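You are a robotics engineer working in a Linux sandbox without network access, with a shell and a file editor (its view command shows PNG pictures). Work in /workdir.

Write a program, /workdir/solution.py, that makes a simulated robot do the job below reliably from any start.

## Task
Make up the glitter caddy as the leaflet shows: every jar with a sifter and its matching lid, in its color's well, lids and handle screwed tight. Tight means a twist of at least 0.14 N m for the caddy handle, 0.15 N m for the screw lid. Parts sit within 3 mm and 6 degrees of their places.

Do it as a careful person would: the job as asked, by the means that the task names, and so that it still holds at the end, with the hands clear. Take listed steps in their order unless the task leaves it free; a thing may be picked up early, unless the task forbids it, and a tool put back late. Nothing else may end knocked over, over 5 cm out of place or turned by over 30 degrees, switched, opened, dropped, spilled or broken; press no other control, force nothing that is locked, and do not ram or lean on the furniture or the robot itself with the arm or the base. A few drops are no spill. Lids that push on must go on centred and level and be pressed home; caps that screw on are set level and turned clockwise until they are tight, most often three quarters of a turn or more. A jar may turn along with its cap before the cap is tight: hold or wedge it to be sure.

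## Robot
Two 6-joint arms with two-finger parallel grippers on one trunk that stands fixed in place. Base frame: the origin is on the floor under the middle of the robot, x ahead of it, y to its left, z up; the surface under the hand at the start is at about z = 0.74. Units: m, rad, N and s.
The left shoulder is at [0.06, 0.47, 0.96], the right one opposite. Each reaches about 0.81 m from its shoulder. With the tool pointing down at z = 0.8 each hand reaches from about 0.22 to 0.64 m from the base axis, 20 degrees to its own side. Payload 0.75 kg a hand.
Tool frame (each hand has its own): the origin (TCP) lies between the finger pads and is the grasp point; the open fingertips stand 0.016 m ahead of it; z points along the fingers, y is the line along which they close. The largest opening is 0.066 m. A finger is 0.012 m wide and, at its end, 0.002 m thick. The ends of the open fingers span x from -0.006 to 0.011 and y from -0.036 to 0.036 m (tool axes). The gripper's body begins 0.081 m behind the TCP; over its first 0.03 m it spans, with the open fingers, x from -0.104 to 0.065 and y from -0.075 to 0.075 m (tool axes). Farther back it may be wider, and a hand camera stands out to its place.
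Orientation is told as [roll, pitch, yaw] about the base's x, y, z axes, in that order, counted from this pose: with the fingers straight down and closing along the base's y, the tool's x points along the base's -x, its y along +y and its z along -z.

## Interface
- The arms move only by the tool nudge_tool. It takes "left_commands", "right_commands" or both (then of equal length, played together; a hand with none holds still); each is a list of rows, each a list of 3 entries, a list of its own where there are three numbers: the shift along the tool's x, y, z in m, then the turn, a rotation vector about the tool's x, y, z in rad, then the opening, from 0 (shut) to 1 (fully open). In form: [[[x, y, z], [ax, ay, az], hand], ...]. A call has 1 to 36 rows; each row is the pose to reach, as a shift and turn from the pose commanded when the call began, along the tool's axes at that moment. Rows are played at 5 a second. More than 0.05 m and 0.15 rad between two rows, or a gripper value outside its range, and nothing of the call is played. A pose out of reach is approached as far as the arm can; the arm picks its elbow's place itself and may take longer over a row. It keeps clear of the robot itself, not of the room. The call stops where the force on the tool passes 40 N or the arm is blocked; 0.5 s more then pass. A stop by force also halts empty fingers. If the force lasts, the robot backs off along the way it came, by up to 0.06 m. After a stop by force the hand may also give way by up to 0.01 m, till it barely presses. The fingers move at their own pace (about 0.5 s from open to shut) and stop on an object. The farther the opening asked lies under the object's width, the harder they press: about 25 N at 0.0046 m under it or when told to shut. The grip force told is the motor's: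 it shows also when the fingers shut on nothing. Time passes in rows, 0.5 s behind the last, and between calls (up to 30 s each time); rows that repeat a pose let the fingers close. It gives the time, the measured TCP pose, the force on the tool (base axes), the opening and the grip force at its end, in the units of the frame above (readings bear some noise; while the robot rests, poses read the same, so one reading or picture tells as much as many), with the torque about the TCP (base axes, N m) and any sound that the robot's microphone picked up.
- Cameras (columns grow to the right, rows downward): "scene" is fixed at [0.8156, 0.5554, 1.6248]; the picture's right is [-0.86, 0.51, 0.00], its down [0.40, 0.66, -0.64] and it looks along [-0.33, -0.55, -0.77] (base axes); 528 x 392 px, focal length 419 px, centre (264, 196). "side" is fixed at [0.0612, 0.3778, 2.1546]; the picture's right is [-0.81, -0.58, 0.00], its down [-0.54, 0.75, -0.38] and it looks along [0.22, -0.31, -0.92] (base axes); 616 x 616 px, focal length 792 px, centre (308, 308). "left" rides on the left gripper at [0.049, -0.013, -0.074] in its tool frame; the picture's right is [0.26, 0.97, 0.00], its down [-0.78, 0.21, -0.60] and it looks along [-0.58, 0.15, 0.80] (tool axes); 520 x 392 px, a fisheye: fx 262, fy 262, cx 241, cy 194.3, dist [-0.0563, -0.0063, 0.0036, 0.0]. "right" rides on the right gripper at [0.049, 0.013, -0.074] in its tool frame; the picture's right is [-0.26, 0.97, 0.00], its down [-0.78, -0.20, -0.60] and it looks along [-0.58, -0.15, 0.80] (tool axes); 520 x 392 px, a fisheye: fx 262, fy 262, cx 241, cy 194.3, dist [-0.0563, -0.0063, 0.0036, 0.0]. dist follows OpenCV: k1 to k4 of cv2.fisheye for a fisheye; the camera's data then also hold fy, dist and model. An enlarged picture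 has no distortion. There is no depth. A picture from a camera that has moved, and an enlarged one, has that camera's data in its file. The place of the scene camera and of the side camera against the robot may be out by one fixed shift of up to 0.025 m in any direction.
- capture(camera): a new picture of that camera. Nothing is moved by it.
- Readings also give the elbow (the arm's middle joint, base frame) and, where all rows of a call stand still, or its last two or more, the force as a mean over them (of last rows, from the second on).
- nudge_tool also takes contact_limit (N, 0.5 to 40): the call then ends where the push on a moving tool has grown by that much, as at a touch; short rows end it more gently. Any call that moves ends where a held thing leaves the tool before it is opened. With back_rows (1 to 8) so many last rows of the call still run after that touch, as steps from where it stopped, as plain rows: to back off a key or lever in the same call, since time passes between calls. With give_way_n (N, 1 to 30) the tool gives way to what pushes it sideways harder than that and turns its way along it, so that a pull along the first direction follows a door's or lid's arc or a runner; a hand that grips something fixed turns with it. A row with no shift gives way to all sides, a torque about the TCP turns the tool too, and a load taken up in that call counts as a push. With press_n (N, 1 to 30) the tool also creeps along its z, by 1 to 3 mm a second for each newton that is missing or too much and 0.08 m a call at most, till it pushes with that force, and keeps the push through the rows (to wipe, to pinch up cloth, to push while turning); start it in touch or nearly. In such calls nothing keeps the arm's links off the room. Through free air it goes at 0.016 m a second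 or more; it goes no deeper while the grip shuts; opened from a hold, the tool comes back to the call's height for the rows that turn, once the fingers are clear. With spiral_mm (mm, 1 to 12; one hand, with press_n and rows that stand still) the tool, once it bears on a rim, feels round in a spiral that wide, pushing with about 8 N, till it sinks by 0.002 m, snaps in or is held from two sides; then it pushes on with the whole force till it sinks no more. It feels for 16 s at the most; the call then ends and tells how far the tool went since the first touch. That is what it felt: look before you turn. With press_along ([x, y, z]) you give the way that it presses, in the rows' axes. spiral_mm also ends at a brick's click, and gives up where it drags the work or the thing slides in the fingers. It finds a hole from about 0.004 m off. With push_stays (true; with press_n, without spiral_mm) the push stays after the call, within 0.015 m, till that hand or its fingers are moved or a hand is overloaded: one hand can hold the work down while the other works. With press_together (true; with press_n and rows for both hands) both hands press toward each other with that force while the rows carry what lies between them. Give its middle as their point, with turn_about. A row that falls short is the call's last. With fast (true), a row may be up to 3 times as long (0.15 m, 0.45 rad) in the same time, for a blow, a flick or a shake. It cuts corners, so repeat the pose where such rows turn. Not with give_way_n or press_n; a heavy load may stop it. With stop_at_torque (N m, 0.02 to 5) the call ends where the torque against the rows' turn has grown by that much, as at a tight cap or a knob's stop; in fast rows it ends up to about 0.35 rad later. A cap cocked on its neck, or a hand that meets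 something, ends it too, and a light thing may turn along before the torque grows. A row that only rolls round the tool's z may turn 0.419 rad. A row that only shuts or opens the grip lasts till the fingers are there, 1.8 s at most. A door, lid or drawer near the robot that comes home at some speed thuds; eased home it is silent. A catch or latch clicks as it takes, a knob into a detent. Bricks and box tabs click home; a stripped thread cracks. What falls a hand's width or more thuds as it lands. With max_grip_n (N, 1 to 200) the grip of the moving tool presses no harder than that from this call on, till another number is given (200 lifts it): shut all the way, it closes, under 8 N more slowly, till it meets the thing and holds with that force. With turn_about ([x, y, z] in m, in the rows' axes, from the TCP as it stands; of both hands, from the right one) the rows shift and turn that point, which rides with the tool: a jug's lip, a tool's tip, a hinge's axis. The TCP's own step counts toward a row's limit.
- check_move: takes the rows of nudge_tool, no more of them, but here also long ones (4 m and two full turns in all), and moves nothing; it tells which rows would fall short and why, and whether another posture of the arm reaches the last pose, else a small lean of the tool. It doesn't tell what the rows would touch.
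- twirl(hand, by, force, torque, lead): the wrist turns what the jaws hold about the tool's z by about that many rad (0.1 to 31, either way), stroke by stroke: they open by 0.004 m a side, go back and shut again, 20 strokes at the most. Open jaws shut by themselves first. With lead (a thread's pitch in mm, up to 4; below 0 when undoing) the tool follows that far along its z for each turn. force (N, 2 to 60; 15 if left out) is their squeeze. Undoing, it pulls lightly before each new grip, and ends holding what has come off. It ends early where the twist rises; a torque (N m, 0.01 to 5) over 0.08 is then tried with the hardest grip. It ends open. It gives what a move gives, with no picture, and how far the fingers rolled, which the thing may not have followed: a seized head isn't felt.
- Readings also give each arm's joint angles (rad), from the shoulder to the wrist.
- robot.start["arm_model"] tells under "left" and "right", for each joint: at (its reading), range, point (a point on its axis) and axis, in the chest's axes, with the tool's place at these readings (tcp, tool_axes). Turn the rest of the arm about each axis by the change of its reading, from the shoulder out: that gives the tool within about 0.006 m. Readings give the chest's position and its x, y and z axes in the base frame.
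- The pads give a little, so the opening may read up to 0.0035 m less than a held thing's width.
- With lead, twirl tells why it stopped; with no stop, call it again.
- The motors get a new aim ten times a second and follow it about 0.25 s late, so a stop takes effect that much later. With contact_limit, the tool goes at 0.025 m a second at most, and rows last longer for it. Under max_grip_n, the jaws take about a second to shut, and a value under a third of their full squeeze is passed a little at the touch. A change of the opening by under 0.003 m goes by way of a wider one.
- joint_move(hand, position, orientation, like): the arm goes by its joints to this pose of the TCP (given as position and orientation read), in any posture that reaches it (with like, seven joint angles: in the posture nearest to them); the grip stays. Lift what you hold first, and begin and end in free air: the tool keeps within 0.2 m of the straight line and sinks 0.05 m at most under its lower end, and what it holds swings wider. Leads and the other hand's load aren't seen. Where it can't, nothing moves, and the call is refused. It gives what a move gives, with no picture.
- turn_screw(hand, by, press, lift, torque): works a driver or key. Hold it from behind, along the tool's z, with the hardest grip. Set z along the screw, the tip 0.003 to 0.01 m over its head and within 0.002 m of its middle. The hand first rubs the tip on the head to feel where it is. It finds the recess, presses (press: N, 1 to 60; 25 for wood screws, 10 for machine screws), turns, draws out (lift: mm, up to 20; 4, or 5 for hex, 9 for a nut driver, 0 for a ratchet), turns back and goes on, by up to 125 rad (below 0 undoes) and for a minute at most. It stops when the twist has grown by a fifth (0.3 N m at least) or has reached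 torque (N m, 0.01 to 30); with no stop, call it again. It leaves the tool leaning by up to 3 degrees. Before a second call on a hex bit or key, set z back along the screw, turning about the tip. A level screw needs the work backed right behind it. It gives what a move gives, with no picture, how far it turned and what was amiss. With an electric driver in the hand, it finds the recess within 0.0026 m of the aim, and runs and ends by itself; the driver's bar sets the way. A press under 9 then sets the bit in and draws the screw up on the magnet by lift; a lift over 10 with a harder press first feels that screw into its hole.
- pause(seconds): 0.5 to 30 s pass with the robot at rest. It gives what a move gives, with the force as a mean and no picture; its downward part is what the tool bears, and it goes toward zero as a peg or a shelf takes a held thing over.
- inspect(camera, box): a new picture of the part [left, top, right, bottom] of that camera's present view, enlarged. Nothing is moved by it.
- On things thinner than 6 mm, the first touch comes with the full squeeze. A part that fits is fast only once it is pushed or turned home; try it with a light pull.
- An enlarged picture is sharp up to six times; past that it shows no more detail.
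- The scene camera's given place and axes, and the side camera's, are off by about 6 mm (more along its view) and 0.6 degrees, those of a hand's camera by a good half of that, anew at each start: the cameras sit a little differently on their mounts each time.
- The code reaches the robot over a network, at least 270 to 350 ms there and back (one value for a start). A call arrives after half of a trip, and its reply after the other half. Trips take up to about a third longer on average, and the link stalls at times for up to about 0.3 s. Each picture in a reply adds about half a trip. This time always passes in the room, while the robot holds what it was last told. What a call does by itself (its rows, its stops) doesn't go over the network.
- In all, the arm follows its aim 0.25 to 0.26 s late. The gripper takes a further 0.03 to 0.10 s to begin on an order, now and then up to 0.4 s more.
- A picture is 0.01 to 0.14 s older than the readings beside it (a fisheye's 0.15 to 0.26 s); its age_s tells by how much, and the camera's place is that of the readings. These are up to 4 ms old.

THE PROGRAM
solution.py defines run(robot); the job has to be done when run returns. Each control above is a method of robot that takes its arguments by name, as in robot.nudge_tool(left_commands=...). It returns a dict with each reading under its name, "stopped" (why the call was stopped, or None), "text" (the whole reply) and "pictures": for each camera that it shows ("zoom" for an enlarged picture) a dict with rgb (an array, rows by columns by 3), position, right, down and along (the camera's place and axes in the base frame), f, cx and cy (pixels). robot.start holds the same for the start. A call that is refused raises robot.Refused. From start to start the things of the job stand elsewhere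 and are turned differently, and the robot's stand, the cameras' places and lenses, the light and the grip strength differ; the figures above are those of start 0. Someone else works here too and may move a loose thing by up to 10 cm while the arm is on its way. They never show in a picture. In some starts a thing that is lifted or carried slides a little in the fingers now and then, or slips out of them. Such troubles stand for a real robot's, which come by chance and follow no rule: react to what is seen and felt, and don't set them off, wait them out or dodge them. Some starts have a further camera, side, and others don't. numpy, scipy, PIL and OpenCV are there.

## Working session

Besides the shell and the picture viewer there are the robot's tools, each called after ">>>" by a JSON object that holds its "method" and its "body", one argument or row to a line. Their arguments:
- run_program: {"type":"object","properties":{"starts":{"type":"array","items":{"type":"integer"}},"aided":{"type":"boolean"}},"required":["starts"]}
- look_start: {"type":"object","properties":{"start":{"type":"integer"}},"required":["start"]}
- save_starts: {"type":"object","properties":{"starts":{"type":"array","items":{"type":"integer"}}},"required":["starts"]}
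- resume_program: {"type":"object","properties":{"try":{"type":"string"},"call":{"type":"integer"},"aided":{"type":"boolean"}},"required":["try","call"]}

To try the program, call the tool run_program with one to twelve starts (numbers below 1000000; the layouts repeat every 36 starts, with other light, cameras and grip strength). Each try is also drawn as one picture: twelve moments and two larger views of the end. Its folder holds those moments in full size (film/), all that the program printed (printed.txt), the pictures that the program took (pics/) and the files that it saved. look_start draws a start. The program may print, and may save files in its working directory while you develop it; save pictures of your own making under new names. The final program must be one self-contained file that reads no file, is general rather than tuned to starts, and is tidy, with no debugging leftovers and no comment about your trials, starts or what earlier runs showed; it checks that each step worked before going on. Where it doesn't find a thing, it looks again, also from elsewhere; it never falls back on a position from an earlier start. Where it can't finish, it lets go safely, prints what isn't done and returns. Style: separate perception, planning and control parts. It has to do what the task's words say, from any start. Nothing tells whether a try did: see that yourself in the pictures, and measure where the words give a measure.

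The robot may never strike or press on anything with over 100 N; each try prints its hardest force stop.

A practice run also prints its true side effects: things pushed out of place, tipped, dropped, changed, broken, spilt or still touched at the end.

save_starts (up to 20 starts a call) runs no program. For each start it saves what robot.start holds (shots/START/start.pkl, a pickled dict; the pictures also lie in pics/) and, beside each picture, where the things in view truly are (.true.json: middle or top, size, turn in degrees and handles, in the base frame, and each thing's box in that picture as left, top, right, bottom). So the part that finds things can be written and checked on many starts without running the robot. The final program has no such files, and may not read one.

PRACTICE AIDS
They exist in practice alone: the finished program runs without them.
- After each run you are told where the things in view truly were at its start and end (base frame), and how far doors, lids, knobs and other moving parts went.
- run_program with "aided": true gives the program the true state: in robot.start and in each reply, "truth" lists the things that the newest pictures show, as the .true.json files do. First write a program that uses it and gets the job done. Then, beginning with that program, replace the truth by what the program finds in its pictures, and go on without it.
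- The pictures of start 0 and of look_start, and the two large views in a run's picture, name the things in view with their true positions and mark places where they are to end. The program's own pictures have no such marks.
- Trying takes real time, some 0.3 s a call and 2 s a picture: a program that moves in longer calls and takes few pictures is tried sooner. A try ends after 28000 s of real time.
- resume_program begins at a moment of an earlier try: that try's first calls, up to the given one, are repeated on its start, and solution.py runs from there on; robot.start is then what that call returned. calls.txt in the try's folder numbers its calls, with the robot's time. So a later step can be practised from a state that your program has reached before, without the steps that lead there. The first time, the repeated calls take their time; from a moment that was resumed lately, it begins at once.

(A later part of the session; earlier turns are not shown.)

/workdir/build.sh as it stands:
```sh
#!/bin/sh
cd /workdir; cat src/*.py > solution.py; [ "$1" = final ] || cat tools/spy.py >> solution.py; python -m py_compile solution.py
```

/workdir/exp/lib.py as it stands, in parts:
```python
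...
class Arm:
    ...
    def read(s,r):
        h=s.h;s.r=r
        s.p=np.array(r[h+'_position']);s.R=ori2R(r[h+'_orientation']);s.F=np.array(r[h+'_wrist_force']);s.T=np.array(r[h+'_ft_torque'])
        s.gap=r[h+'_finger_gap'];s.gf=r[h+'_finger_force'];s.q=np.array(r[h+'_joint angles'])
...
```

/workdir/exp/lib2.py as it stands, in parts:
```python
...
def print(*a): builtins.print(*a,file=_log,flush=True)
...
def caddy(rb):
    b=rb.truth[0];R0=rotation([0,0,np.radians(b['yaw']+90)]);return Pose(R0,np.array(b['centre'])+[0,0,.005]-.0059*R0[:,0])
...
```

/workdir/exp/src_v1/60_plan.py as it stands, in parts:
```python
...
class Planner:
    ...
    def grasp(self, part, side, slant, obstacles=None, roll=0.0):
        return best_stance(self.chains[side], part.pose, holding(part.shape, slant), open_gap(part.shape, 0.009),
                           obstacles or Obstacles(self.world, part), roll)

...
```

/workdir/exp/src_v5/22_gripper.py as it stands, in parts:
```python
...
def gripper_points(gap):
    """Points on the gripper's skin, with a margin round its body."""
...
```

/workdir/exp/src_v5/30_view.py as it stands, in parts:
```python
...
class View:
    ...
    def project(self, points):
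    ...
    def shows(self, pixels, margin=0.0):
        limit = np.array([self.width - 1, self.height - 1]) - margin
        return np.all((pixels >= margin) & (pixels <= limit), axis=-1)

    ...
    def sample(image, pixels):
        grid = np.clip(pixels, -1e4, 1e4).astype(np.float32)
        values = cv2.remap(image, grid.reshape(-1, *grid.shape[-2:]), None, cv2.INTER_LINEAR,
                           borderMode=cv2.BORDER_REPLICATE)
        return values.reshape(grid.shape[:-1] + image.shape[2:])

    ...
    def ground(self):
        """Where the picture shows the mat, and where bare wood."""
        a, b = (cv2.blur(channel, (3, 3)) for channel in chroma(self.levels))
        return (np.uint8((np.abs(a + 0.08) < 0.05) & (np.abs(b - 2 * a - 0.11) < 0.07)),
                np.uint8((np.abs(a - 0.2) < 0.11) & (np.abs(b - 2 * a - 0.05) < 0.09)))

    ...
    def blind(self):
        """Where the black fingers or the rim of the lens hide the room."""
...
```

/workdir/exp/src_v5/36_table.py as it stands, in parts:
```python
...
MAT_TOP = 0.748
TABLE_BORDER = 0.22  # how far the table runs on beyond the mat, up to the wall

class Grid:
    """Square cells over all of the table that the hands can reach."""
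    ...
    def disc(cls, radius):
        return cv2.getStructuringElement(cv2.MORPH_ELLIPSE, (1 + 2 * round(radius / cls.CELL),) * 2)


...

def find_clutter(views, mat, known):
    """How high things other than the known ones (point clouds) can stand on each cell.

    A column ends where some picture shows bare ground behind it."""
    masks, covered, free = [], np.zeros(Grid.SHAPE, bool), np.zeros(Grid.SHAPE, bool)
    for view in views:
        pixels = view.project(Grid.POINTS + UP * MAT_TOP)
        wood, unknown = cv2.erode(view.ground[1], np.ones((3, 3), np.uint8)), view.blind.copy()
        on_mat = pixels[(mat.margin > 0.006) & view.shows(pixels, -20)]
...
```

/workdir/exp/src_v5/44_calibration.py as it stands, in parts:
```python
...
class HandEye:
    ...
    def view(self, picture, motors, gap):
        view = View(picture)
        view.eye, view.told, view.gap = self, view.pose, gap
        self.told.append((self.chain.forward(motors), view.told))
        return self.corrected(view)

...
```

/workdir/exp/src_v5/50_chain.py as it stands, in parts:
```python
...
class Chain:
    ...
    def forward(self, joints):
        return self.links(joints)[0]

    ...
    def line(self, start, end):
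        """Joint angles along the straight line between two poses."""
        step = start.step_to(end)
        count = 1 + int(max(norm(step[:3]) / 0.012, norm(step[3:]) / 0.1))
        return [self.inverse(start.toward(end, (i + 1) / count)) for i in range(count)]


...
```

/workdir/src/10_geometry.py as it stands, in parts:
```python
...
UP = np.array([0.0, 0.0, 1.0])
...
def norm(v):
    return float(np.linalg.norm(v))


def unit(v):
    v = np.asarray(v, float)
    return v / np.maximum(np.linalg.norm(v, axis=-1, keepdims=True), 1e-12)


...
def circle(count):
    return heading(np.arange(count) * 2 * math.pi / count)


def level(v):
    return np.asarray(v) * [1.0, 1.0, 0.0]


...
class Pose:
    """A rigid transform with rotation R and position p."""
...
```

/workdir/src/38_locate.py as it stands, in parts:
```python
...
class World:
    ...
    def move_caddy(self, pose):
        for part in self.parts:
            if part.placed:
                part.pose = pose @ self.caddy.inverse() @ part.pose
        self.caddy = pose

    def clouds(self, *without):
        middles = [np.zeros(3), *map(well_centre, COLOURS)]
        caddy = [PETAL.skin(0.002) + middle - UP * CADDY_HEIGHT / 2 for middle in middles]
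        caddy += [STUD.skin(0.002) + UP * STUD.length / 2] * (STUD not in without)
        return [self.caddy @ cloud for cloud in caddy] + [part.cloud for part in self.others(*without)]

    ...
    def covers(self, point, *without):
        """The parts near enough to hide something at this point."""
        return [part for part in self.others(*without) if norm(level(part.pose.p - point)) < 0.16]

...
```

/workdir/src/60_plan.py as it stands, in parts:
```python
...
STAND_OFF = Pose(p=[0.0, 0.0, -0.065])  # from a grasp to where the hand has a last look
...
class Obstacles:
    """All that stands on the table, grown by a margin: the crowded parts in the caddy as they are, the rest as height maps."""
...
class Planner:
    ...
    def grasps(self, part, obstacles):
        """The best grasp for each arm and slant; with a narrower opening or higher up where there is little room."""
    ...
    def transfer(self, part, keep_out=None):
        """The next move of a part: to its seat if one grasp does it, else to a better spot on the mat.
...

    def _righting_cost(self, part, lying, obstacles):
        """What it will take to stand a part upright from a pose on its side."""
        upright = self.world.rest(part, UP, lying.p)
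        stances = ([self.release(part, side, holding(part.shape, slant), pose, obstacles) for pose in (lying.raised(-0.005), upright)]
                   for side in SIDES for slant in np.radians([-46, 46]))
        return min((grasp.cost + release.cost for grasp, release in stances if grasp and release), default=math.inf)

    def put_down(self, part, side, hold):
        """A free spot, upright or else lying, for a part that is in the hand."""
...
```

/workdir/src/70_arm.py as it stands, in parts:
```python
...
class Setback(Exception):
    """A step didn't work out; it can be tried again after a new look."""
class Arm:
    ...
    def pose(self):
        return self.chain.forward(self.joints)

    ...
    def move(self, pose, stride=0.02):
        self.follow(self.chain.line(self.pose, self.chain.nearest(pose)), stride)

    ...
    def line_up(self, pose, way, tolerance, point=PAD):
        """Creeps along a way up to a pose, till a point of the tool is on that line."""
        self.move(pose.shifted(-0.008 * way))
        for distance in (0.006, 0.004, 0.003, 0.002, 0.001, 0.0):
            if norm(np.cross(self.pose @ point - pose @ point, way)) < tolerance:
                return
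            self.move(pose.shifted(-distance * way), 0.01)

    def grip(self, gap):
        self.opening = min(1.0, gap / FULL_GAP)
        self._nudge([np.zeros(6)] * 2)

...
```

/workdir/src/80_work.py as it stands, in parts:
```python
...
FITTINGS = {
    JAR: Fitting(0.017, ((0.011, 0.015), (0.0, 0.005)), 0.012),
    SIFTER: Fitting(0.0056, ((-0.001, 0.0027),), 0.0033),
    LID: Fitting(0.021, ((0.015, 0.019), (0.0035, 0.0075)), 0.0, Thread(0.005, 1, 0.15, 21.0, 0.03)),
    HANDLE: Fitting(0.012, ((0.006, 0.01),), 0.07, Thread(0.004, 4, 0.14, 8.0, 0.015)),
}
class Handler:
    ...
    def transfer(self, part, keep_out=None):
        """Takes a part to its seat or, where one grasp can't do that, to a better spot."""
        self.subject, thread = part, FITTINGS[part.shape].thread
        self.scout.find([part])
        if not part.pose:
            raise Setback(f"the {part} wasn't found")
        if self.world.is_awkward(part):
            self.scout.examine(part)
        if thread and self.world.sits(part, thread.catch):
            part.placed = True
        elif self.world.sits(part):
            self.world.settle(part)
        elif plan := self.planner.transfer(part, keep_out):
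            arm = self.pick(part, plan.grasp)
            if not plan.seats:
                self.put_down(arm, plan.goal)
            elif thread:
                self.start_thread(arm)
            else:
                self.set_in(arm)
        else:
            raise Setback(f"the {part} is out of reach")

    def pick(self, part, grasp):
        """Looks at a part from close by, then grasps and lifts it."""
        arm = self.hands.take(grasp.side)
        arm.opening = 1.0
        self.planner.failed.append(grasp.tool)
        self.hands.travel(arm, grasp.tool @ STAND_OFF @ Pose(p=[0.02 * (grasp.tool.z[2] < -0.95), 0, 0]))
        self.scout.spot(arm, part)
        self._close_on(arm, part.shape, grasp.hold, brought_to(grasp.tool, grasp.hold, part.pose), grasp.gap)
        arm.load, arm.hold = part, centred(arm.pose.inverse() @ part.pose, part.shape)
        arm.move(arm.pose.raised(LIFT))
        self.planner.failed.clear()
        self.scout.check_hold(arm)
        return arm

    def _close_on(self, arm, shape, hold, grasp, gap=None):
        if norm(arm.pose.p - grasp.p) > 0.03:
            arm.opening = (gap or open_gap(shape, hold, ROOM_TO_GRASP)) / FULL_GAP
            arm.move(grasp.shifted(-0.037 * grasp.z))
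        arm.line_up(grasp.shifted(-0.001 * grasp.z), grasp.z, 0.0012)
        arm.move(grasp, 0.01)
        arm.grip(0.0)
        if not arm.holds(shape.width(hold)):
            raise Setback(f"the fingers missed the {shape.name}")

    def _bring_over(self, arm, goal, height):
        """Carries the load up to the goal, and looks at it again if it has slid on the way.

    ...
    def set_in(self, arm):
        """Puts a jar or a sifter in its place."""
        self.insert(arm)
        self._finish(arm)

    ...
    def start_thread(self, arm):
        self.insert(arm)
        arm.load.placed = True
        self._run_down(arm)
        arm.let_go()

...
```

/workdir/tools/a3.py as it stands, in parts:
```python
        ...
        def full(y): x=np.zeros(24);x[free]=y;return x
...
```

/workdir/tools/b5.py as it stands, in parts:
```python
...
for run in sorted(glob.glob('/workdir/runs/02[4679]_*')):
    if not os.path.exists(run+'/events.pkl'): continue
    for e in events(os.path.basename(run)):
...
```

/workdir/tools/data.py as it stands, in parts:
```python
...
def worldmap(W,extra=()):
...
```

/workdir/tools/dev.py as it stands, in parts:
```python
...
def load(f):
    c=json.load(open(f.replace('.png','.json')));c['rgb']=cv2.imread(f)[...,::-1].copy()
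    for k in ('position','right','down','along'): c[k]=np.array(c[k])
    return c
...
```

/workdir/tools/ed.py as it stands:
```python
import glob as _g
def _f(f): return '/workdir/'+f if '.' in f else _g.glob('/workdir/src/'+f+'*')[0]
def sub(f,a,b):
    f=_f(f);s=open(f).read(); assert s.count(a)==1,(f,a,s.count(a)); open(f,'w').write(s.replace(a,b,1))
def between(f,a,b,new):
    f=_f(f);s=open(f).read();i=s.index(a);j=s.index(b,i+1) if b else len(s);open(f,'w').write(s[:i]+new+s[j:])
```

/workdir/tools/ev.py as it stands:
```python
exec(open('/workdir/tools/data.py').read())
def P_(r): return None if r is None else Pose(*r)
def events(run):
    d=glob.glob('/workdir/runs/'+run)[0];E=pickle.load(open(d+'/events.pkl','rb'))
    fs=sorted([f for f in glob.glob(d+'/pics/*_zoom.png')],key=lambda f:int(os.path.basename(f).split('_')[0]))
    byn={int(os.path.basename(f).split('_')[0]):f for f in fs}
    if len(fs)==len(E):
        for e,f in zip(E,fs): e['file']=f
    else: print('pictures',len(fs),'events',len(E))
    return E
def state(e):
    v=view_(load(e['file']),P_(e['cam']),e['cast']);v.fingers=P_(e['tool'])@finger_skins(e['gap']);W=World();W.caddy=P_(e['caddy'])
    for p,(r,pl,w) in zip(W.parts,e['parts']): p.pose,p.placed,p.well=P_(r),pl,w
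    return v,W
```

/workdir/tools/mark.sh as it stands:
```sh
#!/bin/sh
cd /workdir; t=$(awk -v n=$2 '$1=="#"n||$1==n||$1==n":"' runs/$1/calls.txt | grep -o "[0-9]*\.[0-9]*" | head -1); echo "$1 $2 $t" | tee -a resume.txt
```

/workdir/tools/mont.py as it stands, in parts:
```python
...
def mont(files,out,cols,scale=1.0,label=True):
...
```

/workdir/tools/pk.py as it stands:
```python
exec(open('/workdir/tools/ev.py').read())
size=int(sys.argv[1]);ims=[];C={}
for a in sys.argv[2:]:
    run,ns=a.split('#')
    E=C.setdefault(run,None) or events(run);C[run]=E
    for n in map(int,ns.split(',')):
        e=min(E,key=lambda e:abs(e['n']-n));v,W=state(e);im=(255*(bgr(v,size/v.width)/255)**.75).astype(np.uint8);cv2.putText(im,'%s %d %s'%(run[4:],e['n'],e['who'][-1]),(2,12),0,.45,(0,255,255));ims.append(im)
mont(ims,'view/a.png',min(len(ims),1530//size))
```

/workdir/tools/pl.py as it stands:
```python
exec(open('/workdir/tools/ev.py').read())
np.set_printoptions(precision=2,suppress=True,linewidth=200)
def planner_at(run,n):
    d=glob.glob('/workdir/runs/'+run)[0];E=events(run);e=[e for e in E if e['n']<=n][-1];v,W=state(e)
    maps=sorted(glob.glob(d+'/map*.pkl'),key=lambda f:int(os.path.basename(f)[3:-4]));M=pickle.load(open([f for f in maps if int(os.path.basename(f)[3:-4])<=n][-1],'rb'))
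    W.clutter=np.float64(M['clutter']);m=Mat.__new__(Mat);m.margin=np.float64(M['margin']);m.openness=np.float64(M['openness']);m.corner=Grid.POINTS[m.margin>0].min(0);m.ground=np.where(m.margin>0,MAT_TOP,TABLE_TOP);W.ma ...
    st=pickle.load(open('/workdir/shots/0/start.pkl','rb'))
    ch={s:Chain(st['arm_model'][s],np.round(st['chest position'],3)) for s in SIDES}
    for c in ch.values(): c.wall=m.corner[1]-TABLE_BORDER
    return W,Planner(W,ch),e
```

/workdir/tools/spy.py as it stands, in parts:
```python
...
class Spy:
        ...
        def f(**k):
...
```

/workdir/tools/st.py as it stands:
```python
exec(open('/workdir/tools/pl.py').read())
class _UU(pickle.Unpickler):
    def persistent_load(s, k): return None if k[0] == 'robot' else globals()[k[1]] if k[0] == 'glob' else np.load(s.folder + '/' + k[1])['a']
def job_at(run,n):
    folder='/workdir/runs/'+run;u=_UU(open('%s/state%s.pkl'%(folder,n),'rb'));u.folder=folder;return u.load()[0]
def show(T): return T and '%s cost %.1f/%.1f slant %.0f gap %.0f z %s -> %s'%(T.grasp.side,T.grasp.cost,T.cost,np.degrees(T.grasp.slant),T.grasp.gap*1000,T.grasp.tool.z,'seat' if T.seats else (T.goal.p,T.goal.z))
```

```bash
cd /workdir; for r in runs/045* runs/046*; do echo $r; grep "SETBACK\|INJECT\|PICK\|ROUND" $r/log.txt | cut -c1-200; done
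```

```text
runs/045_start27
ROUND blue lid [385.4 -64.7 788.1] ax[ -8.7 -19.8] TRUE d[0.4 0.3 0.9] tilt 157 yaw 36.0
PICK t1129 blue lid for the blue well [385.4 -64.7 788.1] ax[ -8.7 -19.8] right cost 2.3/6.8 slant 150 gap 54 [ 357. -279.  771.] ax[-5.   8.7 -0. ]
ROUND blue lid [ 362.2 -279.4  769.4] ax[-4.6  8.9  0.3] TRUE d[-0.5  0.1  0.6] tilt 89 yaw -154.0
PICK t1188 blue lid for the blue well [ 362.2 -279.4  769.4] ax[-4.6  8.9  0.3] right cost 0.6/2.6 slant -38 gap 64 [ 363. -279.  759.] ax[0. 0.]
PICK t1223 blue lid for the blue well [ 363.6 -279.5  759.4] ax[-0.4 -0.4] right cost 0.0/0.1 slant 0 gap 64 seat
SETBACK #603 enough sup 0.88 vis 0.71
runs/046_start10
ROUND blue lid None 
SETBACK #439 the lid for the blue well isn't where it was sup 0.11 vis 0.98
ROUND pink lid None 
ROUND gold lid None 
ROUND green lid None 
ROUND blue lid None 
ROUND brown handle None 
SETBACK #457 stopped in row 9 (right hand): the force on the tool passed its limit at 40 N (the readings are from after the stop); the commanded pose is now the measured one sup 0.24 vis 3.00
SETBACK #460 stopped in row 3 (right hand): the force on the tool passed its limit at 40 N (the readings are from after the stop); the commanded pose is now the measured one sup 0.24 vis 3.00
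SETBACK #463 stopped in row 3 (right hand): the force on the tool passed its limit at 40 N (the readings are from after the stop); the commanded pose is now the measured one sup 0.24 vis 3.00
ROUND pink lid None 
ROUND gold lid None 
ROUND green lid [305.  -13.  828.9] ax[-24.   -3.8] 
ROUND blue lid None 
ROUND brown handle [630.3 -97.1 807.8] ax[11.6 -3.5] TRUE d[-221.3 -441.9  -11.8] tilt 0 yaw -18.0
ROUND pink lid [432.5 -37.4 773.8] ax[-10.1 -29. ] 
ROUND green lid None 
ROUND blue lid None 
ROUND purple lid None 
ROUND brown handle None 
SETBACK #500 the lid for the blue well isn't where it was sup 0.39 vis 2.97
ROUND pink lid None 
ROUND green lid None 
ROUND blue lid None 
ROUND purple lid None 
SETBACK #571 the lid for the blue well wasn't found sup 0.43 vis 1.61
ROUND green lid [ 382.8 -315.4  759.3] ax[0. 0.] 
ROUND blue lid None 
ROUND brown handle None 
SETBACK #643 the lid for the blue well wasn't found sup 0.18 vis 1.55
ROUND pink lid None 
ROUND gold lid None 
ROUND green lid None 
ROUND blue lid None 
ROUND purple lid None 
ROUND pink lid None 
ROUND green lid None 
ROUND blue lid None 
ROUND purple lid None 
ROUND brown handle None 
SETBACK #679 the lid for the blue well isn't where it was sup 0.39 vis 2.97
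ROUND pink lid None 
ROUND green lid None 
ROUND blue lid None 
ROUND purple lid None 
SETBACK #750 the lid for the blue well wasn't found sup 0.44 vis 1.64
ROUND green lid [ 382.8 -315.7  759.4] ax[0. 0.] 
ROUND blue lid None 
ROUND brown handle None 
SETBACK #758 too many tries with the lid for the blue well sup 0.26 vis 2.00
```

```bash
cd /workdir && sed -i 's/tee -a resume.txt/tee resume.txt/' tools/mark.sh && sed -n '/PICK t1452/,/PICK t1533/p' runs/044_start2/log.txt | cut -c1-170 | grep -v "loose" | head -42; python3 tools/pk.py 380 "044_start2#739,755,761"
```

```text
PICK t1452 gold lid for the gold well [ 685.1 -249.4  751.8] ax[0. 0.] right cost 0.5/3.0 slant 46 gap 64 [ 552. -273.  759.] ax[0. 0.]
  #732 nudge r 18  t1458 [ 609.  -236.4  949.2] q6 -0.71 F [-4 -2  1] Tz 0.12 gap 66.0/0  
  #733 nudge r 8  t1460 [ 649.  -286.6  806.7] q6 -1.62 F [0 0 3] Tz 0.24 gap 66.0/0  
  #734 zoom ['pick', 'spot']
 spot sup 0.87 vis 1.00 [ 683.3 -248.9  752.1] ax[ 0.3 -0.6] TRUE d[ 0.1 -0.4 -1.1] tilt 0 yaw 163.0
  #735 nudge r 4  t1463 [ 660.3 -272.2  790.1] q6 -1.60 F [-8 -1  8] Tz 0.04 gap 65.6/0  
  #736 nudge r 4  t1464 [ 684.6 -263.6  788.4] q6 -1.56 F [-10  -4  17] Tz -0.41 gap 65.6/0  
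  #737 nudge r 4  t1466 [ 686.8 -261.9  788.8] q6 -1.58 F [-9 -4 20] Tz -0.50 gap 66.0/0  
  #738 nudge r 5  t1468 [ 686.7 -261.4  787.7] q6 -1.57 F [-4 -3 22] Tz -0.10 gap 66.0/0  
  #739 nudge r 6  t1470 [ 687.3 -261.2  787.3] q6 -1.58 F [-3 -4 21] Tz 0.04 gap 66.0/0  
  #740 nudge r 5  t1472 [ 688.1 -260.6  787.6] q6 -1.57 F [-11  -4  23] Tz -0.44 gap 66.0/0  
  #741 nudge r 6  t1474 [ 688.6 -259.9  788.4] q6 -1.58 F [-9 -3 24] Tz -0.44 gap 66.0/0  
  #742 nudge r 5  t1476 [ 690.  -258.9  787.7] q6 -1.55 F [-11  -5  22] Tz -0.53 gap 66.0/0  
 lined [12.1 -4.8 26.9]
  #743 nudge r 6  t1478 [ 691.3 -258.   788.1] q6 -1.56 F [-3 -4 23] Tz 0.05 gap 66.0/0  
  #744 nudge r 2  t1479 [ 696.1 -265.8  790.8] q6 -1.55 F [-3 -4 24] Tz 0.14 gap 0.0/20  
SETBACK #744 the fingers missed the lid sup 0.87 vis 1.00
STEP #744 _recover lid for the gold well
  #745 nudge r 2  t1481 [ 692.9 -256.8  790.7] q6 -1.54 F [ 1 -2 22] Tz 0.11 gap 18.4/1  
  #746 nudge r 8  t1483 [ 687. -250.  843.] q6 -1.34 F [ 2  1 -5] Tz -0.21 gap 18.0/0  
  #747 nudge r 12  t1487 [ 633.5 -330.1  936.3] q6 -1.08 F [0 1 4] Tz -0.03 gap 66.0/0  
  #748 zoom ['_views_round', 'look']
  #749 nudge r 10  t1490 [ 609.4 -264.6  944.1] q6 -0.05 F [12  4  1] Tz -0.02 gap 66.0/0  
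  #750 zoom ['_views_round', 'look']
  #751 nudge r 10  t1494 [ 593.3 -193.4  931.4] q6 0.99 F [1 1 3] Tz -0.04 gap 66.0/0  
  #752 zoom ['_views_round', 'look']
STEP #752 transfer lid for the gold well
PICK t1494 gold lid for the gold well [ 683.3 -248.9  752.1] ax[ 0.3 -0.6] right cost 3.8/6.0 slant 30 gap 64 [ 552. -273.  759.] ax[0. 0.]
  #753 nudge r 20  t1501 [ 663.4 -283.3  816.9] q6 -1.16 F [-4  0  2] Tz 0.09 gap 66.0/0  
  #754 zoom ['pick', 'spot']
 spot sup 0.85 vis 1.00 [ 682.7 -249.1  752.7] ax[0.6 0.4] TRUE d[ 0.7 -0.2 -1.7] tilt 0 yaw 163.0
  #755 nudge r 4  t1504 [ 669.8 -267.2  795.5] q6 -1.13 F [-13  -3   3] Tz -0.11 gap 66.0/0  
  #756 nudge r 4  t1505 [ 679.7 -251.3  778.5] q6 -1.10 F [-13  -3   7] Tz -0.23 gap 65.6/0  
  #757 nudge r 3  t1507 [ 681.  -251.1  778.8] q6 -1.10 F [-11  -1  14] Tz -0.13 gap 65.2/0  
  #758 nudge r 3  t1508 [ 683.3 -251.4  778.3] q6 -1.10 F [-3  1 13] Tz -0.07 gap 65.2/0  
  #759 nudge r 3  t1510 [ 683.2 -251.4  778.4] q6 -1.11 F [ 3  2 15] Tz -0.17 gap 65.6/0  
  #760 nudge r 4  t1511 [ 683.8 -251.4  778.4] q6 -1.10 F [-13  -1  14] Tz -0.32 gap 65.2/0  
  #761 nudge r 3  t1513 [ 684.7 -251.6  778.2] q6 -1.11 F [ 5  3 16] Tz -0.15 gap 65.2/0  
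  #762 nudge r 4  t1515 [ 685.7 -251.5  777.8] q6 -1.10 F [-4  0 14] Tz -0.29 gap 65.2/0  
 lined [ 5.6  1.9 14.4]
  #763 nudge r 4  t1516 [ 685.8 -251.5  777.9] q6 -1.10 F [-1  2 17] Tz -0.16 gap 65.6/0  
  #764 nudge r 2  t1518 [ 688.  -255.8  777.7] q6 -1.12 F [-2  2 16] Tz 0.04 gap 43.2/26  
pictures 101 events 100Traceback (most recent call last):
  File "/workdir/tools/pk.py", line 7, in <module>
    e=min(E,key=lambda e:abs(e['n']-n));v,W=state(e);im=(255*(bgr(v,size/v.width)/255)**.75).astype(np.uint8);cv2.putText(im,'%s %d %s'%(run[4:],e['n'],e['who'][-1]),(2,12),0,.45,(0,255,255));ims.append(im)
                                            ~~~~~^^^
  File "<string>", line 12, in state
KeyError: 'file'
```

```bash
cd /workdir && sed -i 's/    if len(fs)==len(E):/    fs=fs[len(fs)==len(E)+1:]\n    if len(fs)==len(E):/' tools/ev.py && python3 tools/pk.py 380 "044_start2#734,748,750,754" && cat > /tmp/t4.py <<'EOF'
exec(open('/workdir/tools/st.py').read())
J=job_at('044_start2',752);W=J.world
a=cv2.imread('view/a.png');b=worldmap(W);c=cv2.imread(sorted(glob.glob('runs/044_start2/film/*'))[0]);c=cv2.resize(c,None,fx=b.shape[0]/c.shape[0],fy=b.shape[0]/c.shape[0])
r=np.zeros((b.shape[0],a.shape[1],3),np.uint8);x=np.hstack([b,c])[:,:a.shape[1]];r[:,:x.shape[1]]=x
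cv2.imwrite('view/a.png',np.vstack([a,r]))
EOF
python3 /tmp/t4.py
```

```text
(no output)
```

View /workdir/view/a.png

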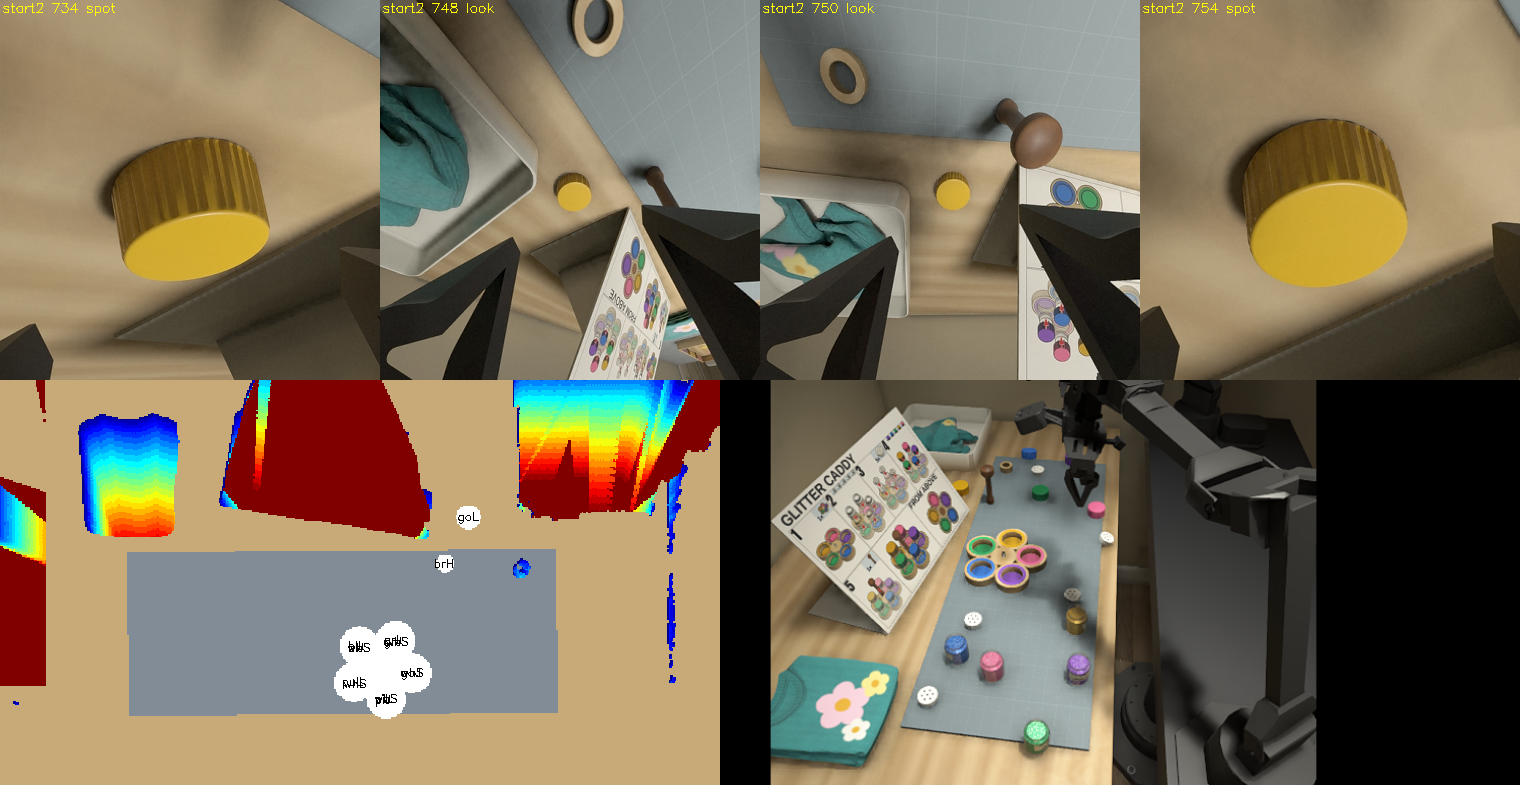

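```bash
cd /workdir && cat > /tmp/t4.py <<'EOF'
exec(open('/workdir/tools/st.py').read())
J=job_at('044_start2',752);W=J.world;a=J.hands.arms['right']
M={m[0]:m for m in pickle.load(open('runs/044_start2/moves.pkl','rb'))}
E={e['n']:e for e in events('044_start2')};ims=[]
for n in (748,750,752):
    v,_=state(E[n]);im=bgr(v,510/v.width).copy();s=510/v.width
    for k,c in ((742,(0,0,255)),(763,(255,0,0))):
        T=a.chain.forward(M[k][6]+a.eye.offsets);P=T@gripper_points(.066)
        if n==748: print(T.p,T.z,T.R[:,0]); Q=P[(P[:,1]<-.32)&(P[:,0]>.64)];print((Q[np.argsort(Q[:,2])][:6]*1000).round())
        for u in v.project(P[P[:,2]<.86])*s: cv2.circle(im,tuple(u.astype(int)),2,c,-1)
    ims.append(im)
mont(ims,'view/a.png',3)
EOF
python3 /tmp/t4.py
```

```text
[ 0.69 -0.26  0.79] [ 0.54  0.52 -0.67] [-0.42 -0.52 -0.74]
[[ 644. -345.  780.]
 [ 699. -328.  799.]
 [ 657. -330.  802.]
 [ 673. -324.  806.]
 [ 689. -339.  808.]
 [ 651. -321.  820.]]
[ 0.69 -0.25  0.78] [ 0.26  0.43 -0.86] [-0.41 -0.76 -0.51]
[[ 640. -332.  798.]
 [ 662. -344.  798.]
 [ 708. -323.  813.]
 [ 674. -322.  813.]
 [ 655. -356.  821.]
 [ 698. -326.  830.]]
```

View /workdir/view/a.png

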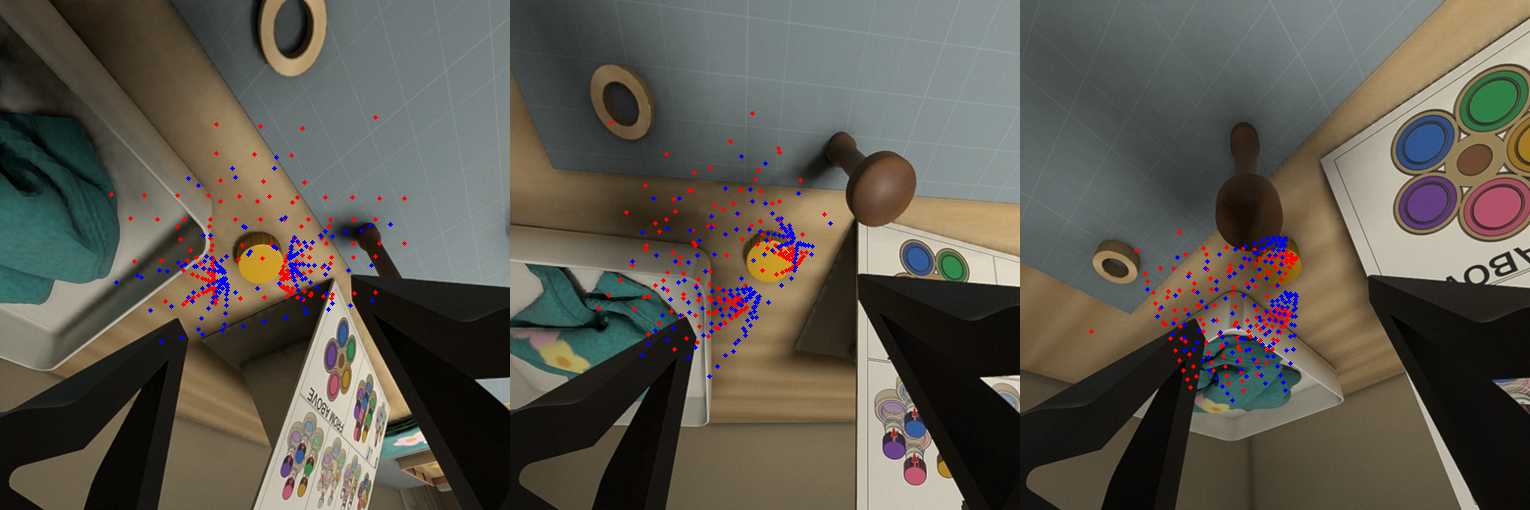

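```bash
cd /workdir && cat > tools/clut.py <<'EOF'
exec(open('/workdir/tools/st.py').read())
def sweeps(run):
    n0=min(int(os.path.basename(f)[5:-4]) for f in glob.glob('runs/%s/state*.pkl'%run) if not f.endswith('state0.pkl'))
    J=job_at(run,n0);V=[]
    for e in events(run):
        if e['n']<=n0 and 'sweep' in e['who']:
            a=J.hands.arms[e['side']];V.append(a.eye.view(load(e['file']),e['motors'],e['gap']))
    return J,V
EOF
cat > /tmp/t5.py <<'EOF'
exec(open('/workdir/tools/clut.py').read())
J,V=sweeps('043_start2');ims=[]
for v in V[1:6]+V[7:8]:
    im=bgr(v,1).copy();im[v.ground[0]>0]=im[v.ground[0]>0]//2+[127,0,0];im[v.ground[1]>0]=im[v.ground[1]>0]//2+[0,0,127];ims.append(cv2.resize(im,(480,480)))
mont(ims,'view/a.png',3)
EOF
python3 /tmp/t5.py
```

```text
(no output)
```

View /workdir/view/a.png

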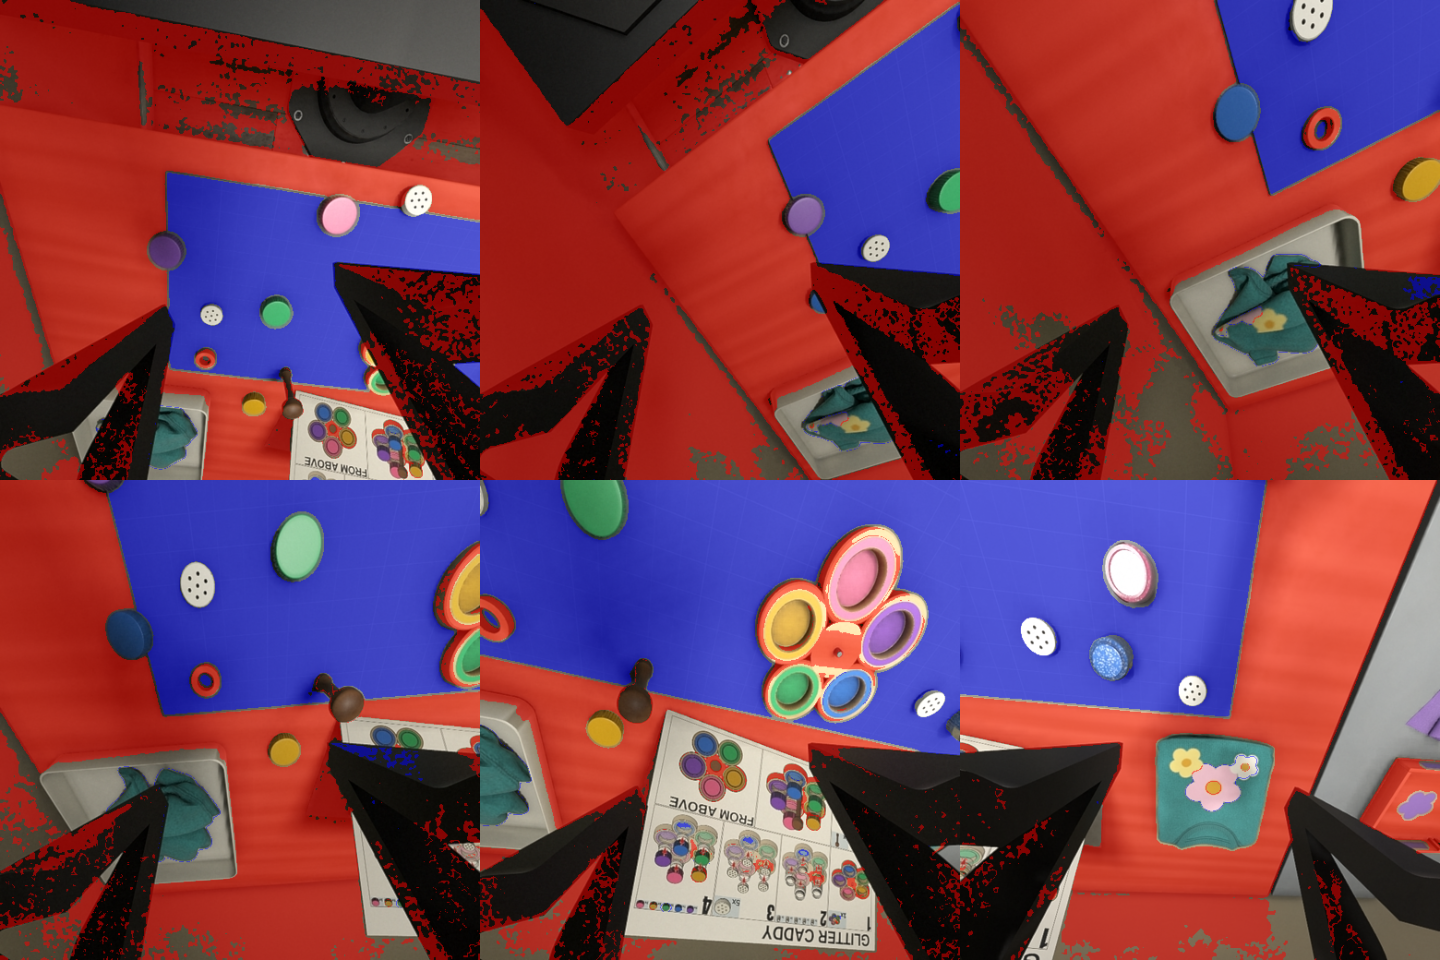

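```bash
cd /workdir && python3 - <<'EOF'
import json,glob,numpy as np
for s in range(36):
    T={}
    for f in glob.glob('shots/%d/**/*.true.json'%s,recursive=True):
        j=json.load(open(f)); j=j if isinstance(j,list) else j.get('things',j)
        for t in j: T[(t['name'],tuple(np.round(t.get('centre',t.get('middle')),3)))]=1
    far=[(n.split()[-1],[float(x) for x in c[:2]]) for n,c in T if c[0]>.6]
    if far: print(s,far)
EOF
ls -d runs/*/events.pkl | sed 's/runs\///; s/\/events.pkl//' | tr '\n' ' '
```

```text
0 [('handle', [0.697, -0.455])]
1 [('sifter', [0.634, 0.337]), ('sifter', [0.632, 0.104])]
2 [('lid', [0.678, -0.254])]
3 [('jar', [0.629, 0.26]), ('lid', [0.605, -0.43])]
4 [('handle', [0.609, -0.586]), ('lid', [0.633, -0.365])]
5 [('lid', [0.754, -0.323]), ('lid', [0.613, -0.232]), ('lid', [0.614, -0.485])]
7 [('sifter', [0.626, 0.097]), ('jar', [0.63, 0.227]), ('sifter', [0.681, -0.353])]
9 [('handle', [0.607, -0.387]), ('lid', [0.625, -0.265])]
11 [('jar', [0.617, 0.28]), ('jar', [0.607, 0.101]), ('handle', [0.611, -0.195]), ('lid', [0.629, -0.474])]
12 [('jar', [0.632, 0.251]), ('lid', [0.623, -0.278])]
13 [('sifter', [0.634, 0.151]), ('handle', [0.654, -0.388]), ('lid', [0.644, -0.47])]
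14 [('lid', [0.627, -0.234])]
15 [('jar', [0.615, 0.315])]
16 [('sifter', [0.614, 0.234])]
17 [('jar', [0.627, 0.275]), ('jar', [0.615, 0.344]), ('lid', [0.601, -0.245])]
18 [('handle', [0.601, -0.38]), ('lid', [0.723, -0.308])]
19 [('sifter', [0.604, 0.143]), ('lid', [0.634, -0.344])]
20 [('jar', [0.603, 0.336]), ('sifter', [0.639, -0.204]), ('lid', [0.716, -0.351])]
21 [('jar', [0.628, 0.25])]
22 [('jar', [0.635, 0.267])]
23 [('jar', [0.601, 0.317]), ('lid', [0.653, -0.338])]
24 [('jar', [0.689, 0.217]), ('lid', [0.709, -0.326])]
25 [('sifter', [0.621, 0.345]), ('jar', [0.635, 0.266]), ('sifter', [0.628, -0.129]), ('handle', [0.64, -0.425]), ('lid', [0.609, -0.22])]
26 [('handle', [0.633, -0.339]), ('lid', [0.605, -0.275])]
27 [('lid', [0.652, -0.294])]
28 [('lid', [0.602, -0.337])]
30 [('jar', [0.632, 0.261])]
31 [('handle', [0.612, -0.409]), ('lid', [0.705, -0.32])]
32 [('handle', [0.648, -0.386]), ('lid', [0.685, -0.312])]
33 [('handle', [0.647, -0.363])]
34 [('sifter', [0.604, -0.402])]
35 [('jar', [0.604, 0.289])]
022_start18 022_start7 023_start10 023_start18 023_start2 023_start23 023_start7 023_start9 024_start1 026_start0 027_start112 027_start72 027_start81 027_start90 027_start95 029_start0 029_start23 029_start4 029_start5 034_start0 034_start13 034_start33 034_start5 042_start0 042_start27 042_start3 042_start33 043_start10 043_start2 043_start27 043_start9 044_start2 045_start27 046_start10 
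```

```bash
cd /workdir && python3 - <<'EOF'
exec(open('tools/ed.py').read())
between('36_','def find_clutter(',None,'''def ground_masks(view, mat, known):
    """Where a view shows bare ground, and where the fingers or the known things (point clouds) leave that open."""
    pixels = view.project(Grid.POINTS + UP * MAT_TOP)
    wood, unknown = cv2.erode(view.ground[1], np.ones((3, 3), np.uint8)), view.blind.copy()
    on_mat = pixels[(mat.margin > 0.006) & view.shows(pixels, -20)]
    if len(on_mat):
        cv2.fillConvexPoly(wood, cv2.convexHull(np.int32(on_mat)), 0)
    for cloud in known:
        middle = cloud.mean(axis=0)
        if view.shows(view.project(middle), -150):
            cv2.fillConvexPoly(unknown, cv2.convexHull(np.int32(view.project(cloud + 0.008 * unit(cloud - middle)))), 1)
    return cv2.morphologyEx(view.ground[0] | wood, cv2.MORPH_OPEN, np.ones((7, 7), np.uint8)) * (1 - unknown), unknown


def find_clutter(views, mat, known):
    """How high things other than the known ones can stand on each cell.

    A column ends where some picture shows bare ground behind it."""
    masks = [(view, *ground_masks(view, mat, known)) for view in views]

    def filled(z):
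        covered, free = np.zeros((2, *Grid.SHAPE), bool)
        for view, bare, unknown in masks:
            pixels = view.project(Grid.POINTS + UP * z)
            seen = view.shows(pixels, 3) & (view.sample(unknown, pixels) == 0)
            covered |= seen
            free |= seen & (view.sample(bare, pixels) > 0)
        covered &= ~free & (Grid.POINTS[..., 0] > mat.corner[0]) & (np.abs(mat.margin) > 0.012)
        return cv2.morphologyEx(np.uint8(covered), cv2.MORPH_OPEN, np.ones((2, 2), np.uint8))

    feet = filled(MAT_TOP)
    bulky = cv2.morphologyEx(feet, cv2.MORPH_OPEN, Grid.disc(0.03))
    rims = filled(RIM_LEVEL) & cv2.dilate(bulky, Grid.disc(0.055)) & (mat.margin < 0)
    bottoms = np.where(rims, RIM_LEVEL, MAT_TOP * feet)
    cells = Grid.POINTS[bottoms > 0]
    tops = np.full(len(cells), MAT_TOP + 0.25)
    for (view, bare, _), z in itertools.product(masks, np.arange(MAT_TOP, MAT_TOP + 0.25, 0.008)):
        pixels = view.project(cells + UP * z)
        column, row = np.int32(np.clip(pixels + 0.5, 0, [view.width - 1, view.height - 1])).T
        tops[view.shows(pixels) & (bare[row, column] > 0) & (tops > z) & (bottoms[bottoms > 0] < z)] = z
    heights = np.zeros(Grid.SHAPE)
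    heights[bottoms > 0] = tops
    return heights


''')
sub('36_','TABLE_BORDER =','RIM_LEVEL = 0.792  # here a tray reaches out beyond its foot\nTABLE_BORDER =')
EOF
./build.sh; cat > /tmp/t5.py <<'EOF'
exec(open('/workdir/tools/clut.py').read())
ims=[]
for s in (2,27,9,10):
    J,V=sweeps('043_start%d'%s);W=J.world
    far=[p for p in W.loose if p.pose.p[0]>.57];A=[show(J.planner.transfer(p)) for p in far]
    t=time.time();W.clutter=find_clutter(V,W.mat,W.clouds());print(time.time()-t);ims.append(worldmap(W)[:260])
    for p,a in zip(far,A): print(s,p,p.pose.p,'\n  ',a[:62],'\n  ',show(J.planner.transfer(p))[:62])
mont(ims,'view/a.png',2)
EOF
python3 /tmp/t5.py
```

```text
1.189941644668579
2 lid for the gold well [ 0.69 -0.25  0.75] 
   right cost 0.5/3.0 slant 46 gap 64 z [ 0.51  0.51 -0.69] -> (a 
   right cost 4.9/7.0 slant 30 gap 64 z [ 0.25  0.43 -0.87] -> (a
2 sifter for the green well [0.58 0.38 0.76] 
   left cost 0.1/2.3 slant -10 gap 54 z [ 0.12  0.12 -0.98] -> (a 
   left cost 0.3/2.7 slant -30 gap 54 z [ 0.25  0.43 -0.87] -> (a
2 handle [ 0.59 -0.2   0.8 ] 
   right cost 0.1/1.9 slant 20 gap 51 z [ 0.3   0.17 -0.94] -> (a 
   right cost 0.2/1.9 slant 10 gap 51 z [ 0.17 -0.04 -0.98] -> (a
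1.103163719177246
27 lid for the green well [ 0.65 -0.3   0.75] 
   right cost 0.3/2.0 slant 10 gap 64 z [ 0.17 -0.   -0.98] -> (a 
   right cost 0.2/2.1 slant -20 gap 64 z [ 0.33 -0.09 -0.94] -> (
27 sifter for the pink well [ 0.57 -0.22  0.76] 
   right cost 0.1/0.1 slant 0 gap 54 z [ 0.  0. -1.] -> seat 
   right cost 0.1/0.2 slant 10 gap 54 z [ 0.15 -0.09 -0.98] -> se
1.1029317378997803
9 lid for the blue well [ 0.63 -0.26  0.76] 
   right cost 0.0/2.2 slant 30 gap 64 z [ 0.26  0.08 -0.96] -> (a 
   right cost 0.0/2.2 slant 30 gap 64 z [ 0.26  0.08 -0.96] -> (a
9 handle [ 0.61 -0.39  0.81] 
   right cost 0.1/1.7 slant 0 gap 51 z [ 0.  0. -1.] -> (array([  
   right cost 0.2/2.1 slant -20 gap 51 z [ 0.33 -0.09 -0.94] -> (
1.1851801872253418
```

View /workdir/view/a.png

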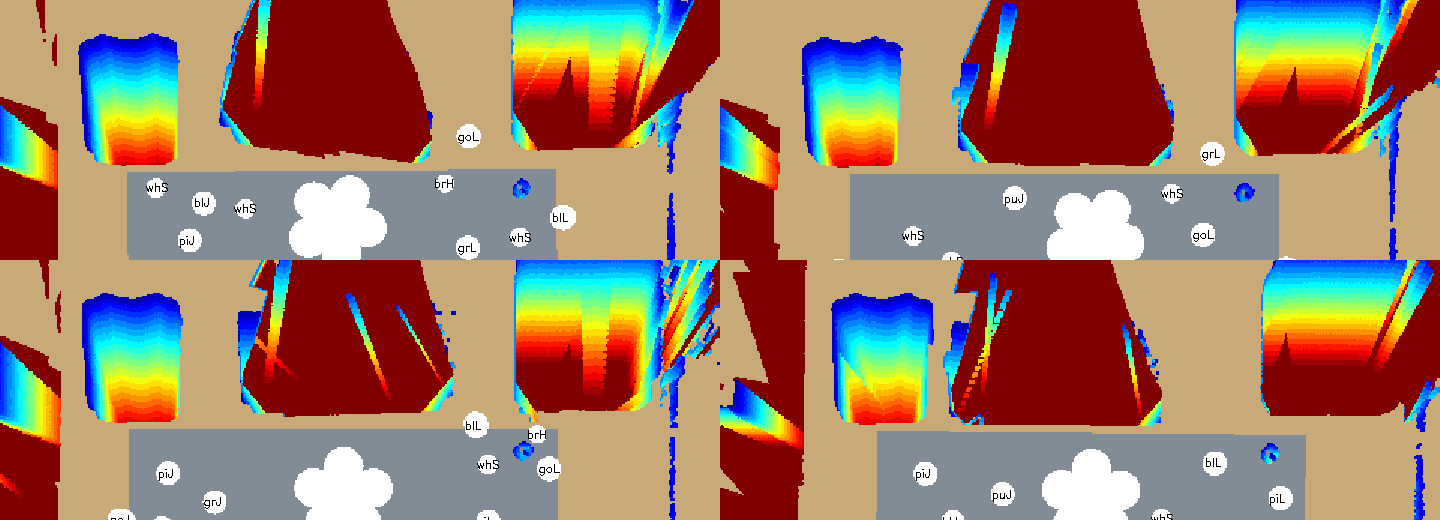

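```bash
cd /workdir && python3 - <<'EOF'
exec(open('tools/ed.py').read())
sub('60_','''    def _righting_cost(self''','''    def blocker(self, part, grasp):
        """A loose neighbour without which a part would be much easier to take than by this grasp."""
        def cost_without(other):
            return min(option.cost for option in self.grasps(part, Obstacles(self.world, part, other)))
        neighbours = [other for other in self.world.covers(part.pose.p, part) if not other.placed and grasp.cost > 2]
        return next((other for other in neighbours if cost_without(other) < grasp.cost - 1.5), None)

    def _righting_cost(self''')
sub('60_','return min(option.cost for option in self.grasps(part, Obstacles(self.world, part, other)))','return min([grasp.cost] + [option.cost for option in self.grasps(part, Obstacles(self.world, part, other))])')
between('80_','''        elif plan := self.planner.transfer(part, keep_out):''','''    def pick(self''','''        else:
            self._carry(part, keep_out)

    def _carry(self, part, keep_out):
        plan = self.planner.transfer(part, keep_out)
        if plan is None:
            raise Setback(f"the {part} is out of reach")
        if keep_out is None and (blocker := self.planner.blocker(part, plan.grasp)):
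            inward = unit(level(self.hands.arms[plan.grasp.side].chain.shoulder - part.pose.p))
            self.transfer(blocker, [self.world.caddy.p, part.pose.p, part.pose.p + 0.06 * inward])
            return
        arm = self.pick(part, plan.grasp)
        if not plan.seats:
            self.put_down(arm, plan.goal)
        elif FITTINGS[part.shape].thread:
            self.start_thread(arm)
        else:
            self.set_in(arm)

''')
sub('80_','''        arm.move(grasp, 0.01)
        arm.grip(0.0)
''','''        arm.move(grasp, 0.01)
        if norm(arm.pose.p - grasp.p) > 0.012:
            self.planner.failed += [grasp] * 3
            arm.move(grasp @ STAND_OFF)
            raise Setback(f"the way to the {shape.name} is blocked")
        arm.grip(0.0)
''')
sub('70_','''            if norm(np.cross(self.pose @ point - pose @ point, way)) < tolerance:
                return''','''            miss = self.pose @ point - pose @ point
            if norm(np.cross(miss, way)) < tolerance or norm(miss) > 0.018:
                return''')
sub('70_','till a point of the tool is on that line."""','till a point of the tool is on that line or the way is blocked."""')
EOF
./build.sh; cat > /tmp/t5.py <<'EOF'
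exec(open('/workdir/tools/clut.py').read())
J,V=sweeps('043_start2');W=J.world;P=J.planner
W.clutter=find_clutter(V,W.mat,W.clouds());p=W.lids[1];W.move_caddy(Pose(W.caddy.R,[.378,-.08,W.caddy.p[2]]))
T=P.transfer(p);b=P.blocker(p,T.grasp);print(show(T),b)
T=P.transfer(b,[W.caddy.p,p.pose.p,p.pose.p+[-.056,-.02,0]]);print(show(T));b.pose=T.goal;print(show(P.transfer(p)))
EOF
python3 /tmp/t5.py
```

```text
right cost 4.9/7.0 slant 30 gap 64 z [ 0.25  0.43 -0.87] -> (array([ 0.55, -0.27,  0.76]), array([0., 0., 1.])) handle
right cost 0.2/2.0 slant -10 gap 51 z [ 0.17  0.   -0.98] -> (array([ 0.41, -0.32,  0.8 ]), array([0., 0., 1.]))
right cost 0.1/2.3 slant 30 gap 64 z [ 0.48  0.13 -0.87] -> (array([ 0.54, -0.22,  0.76]), array([0., 0., 1.]))
```

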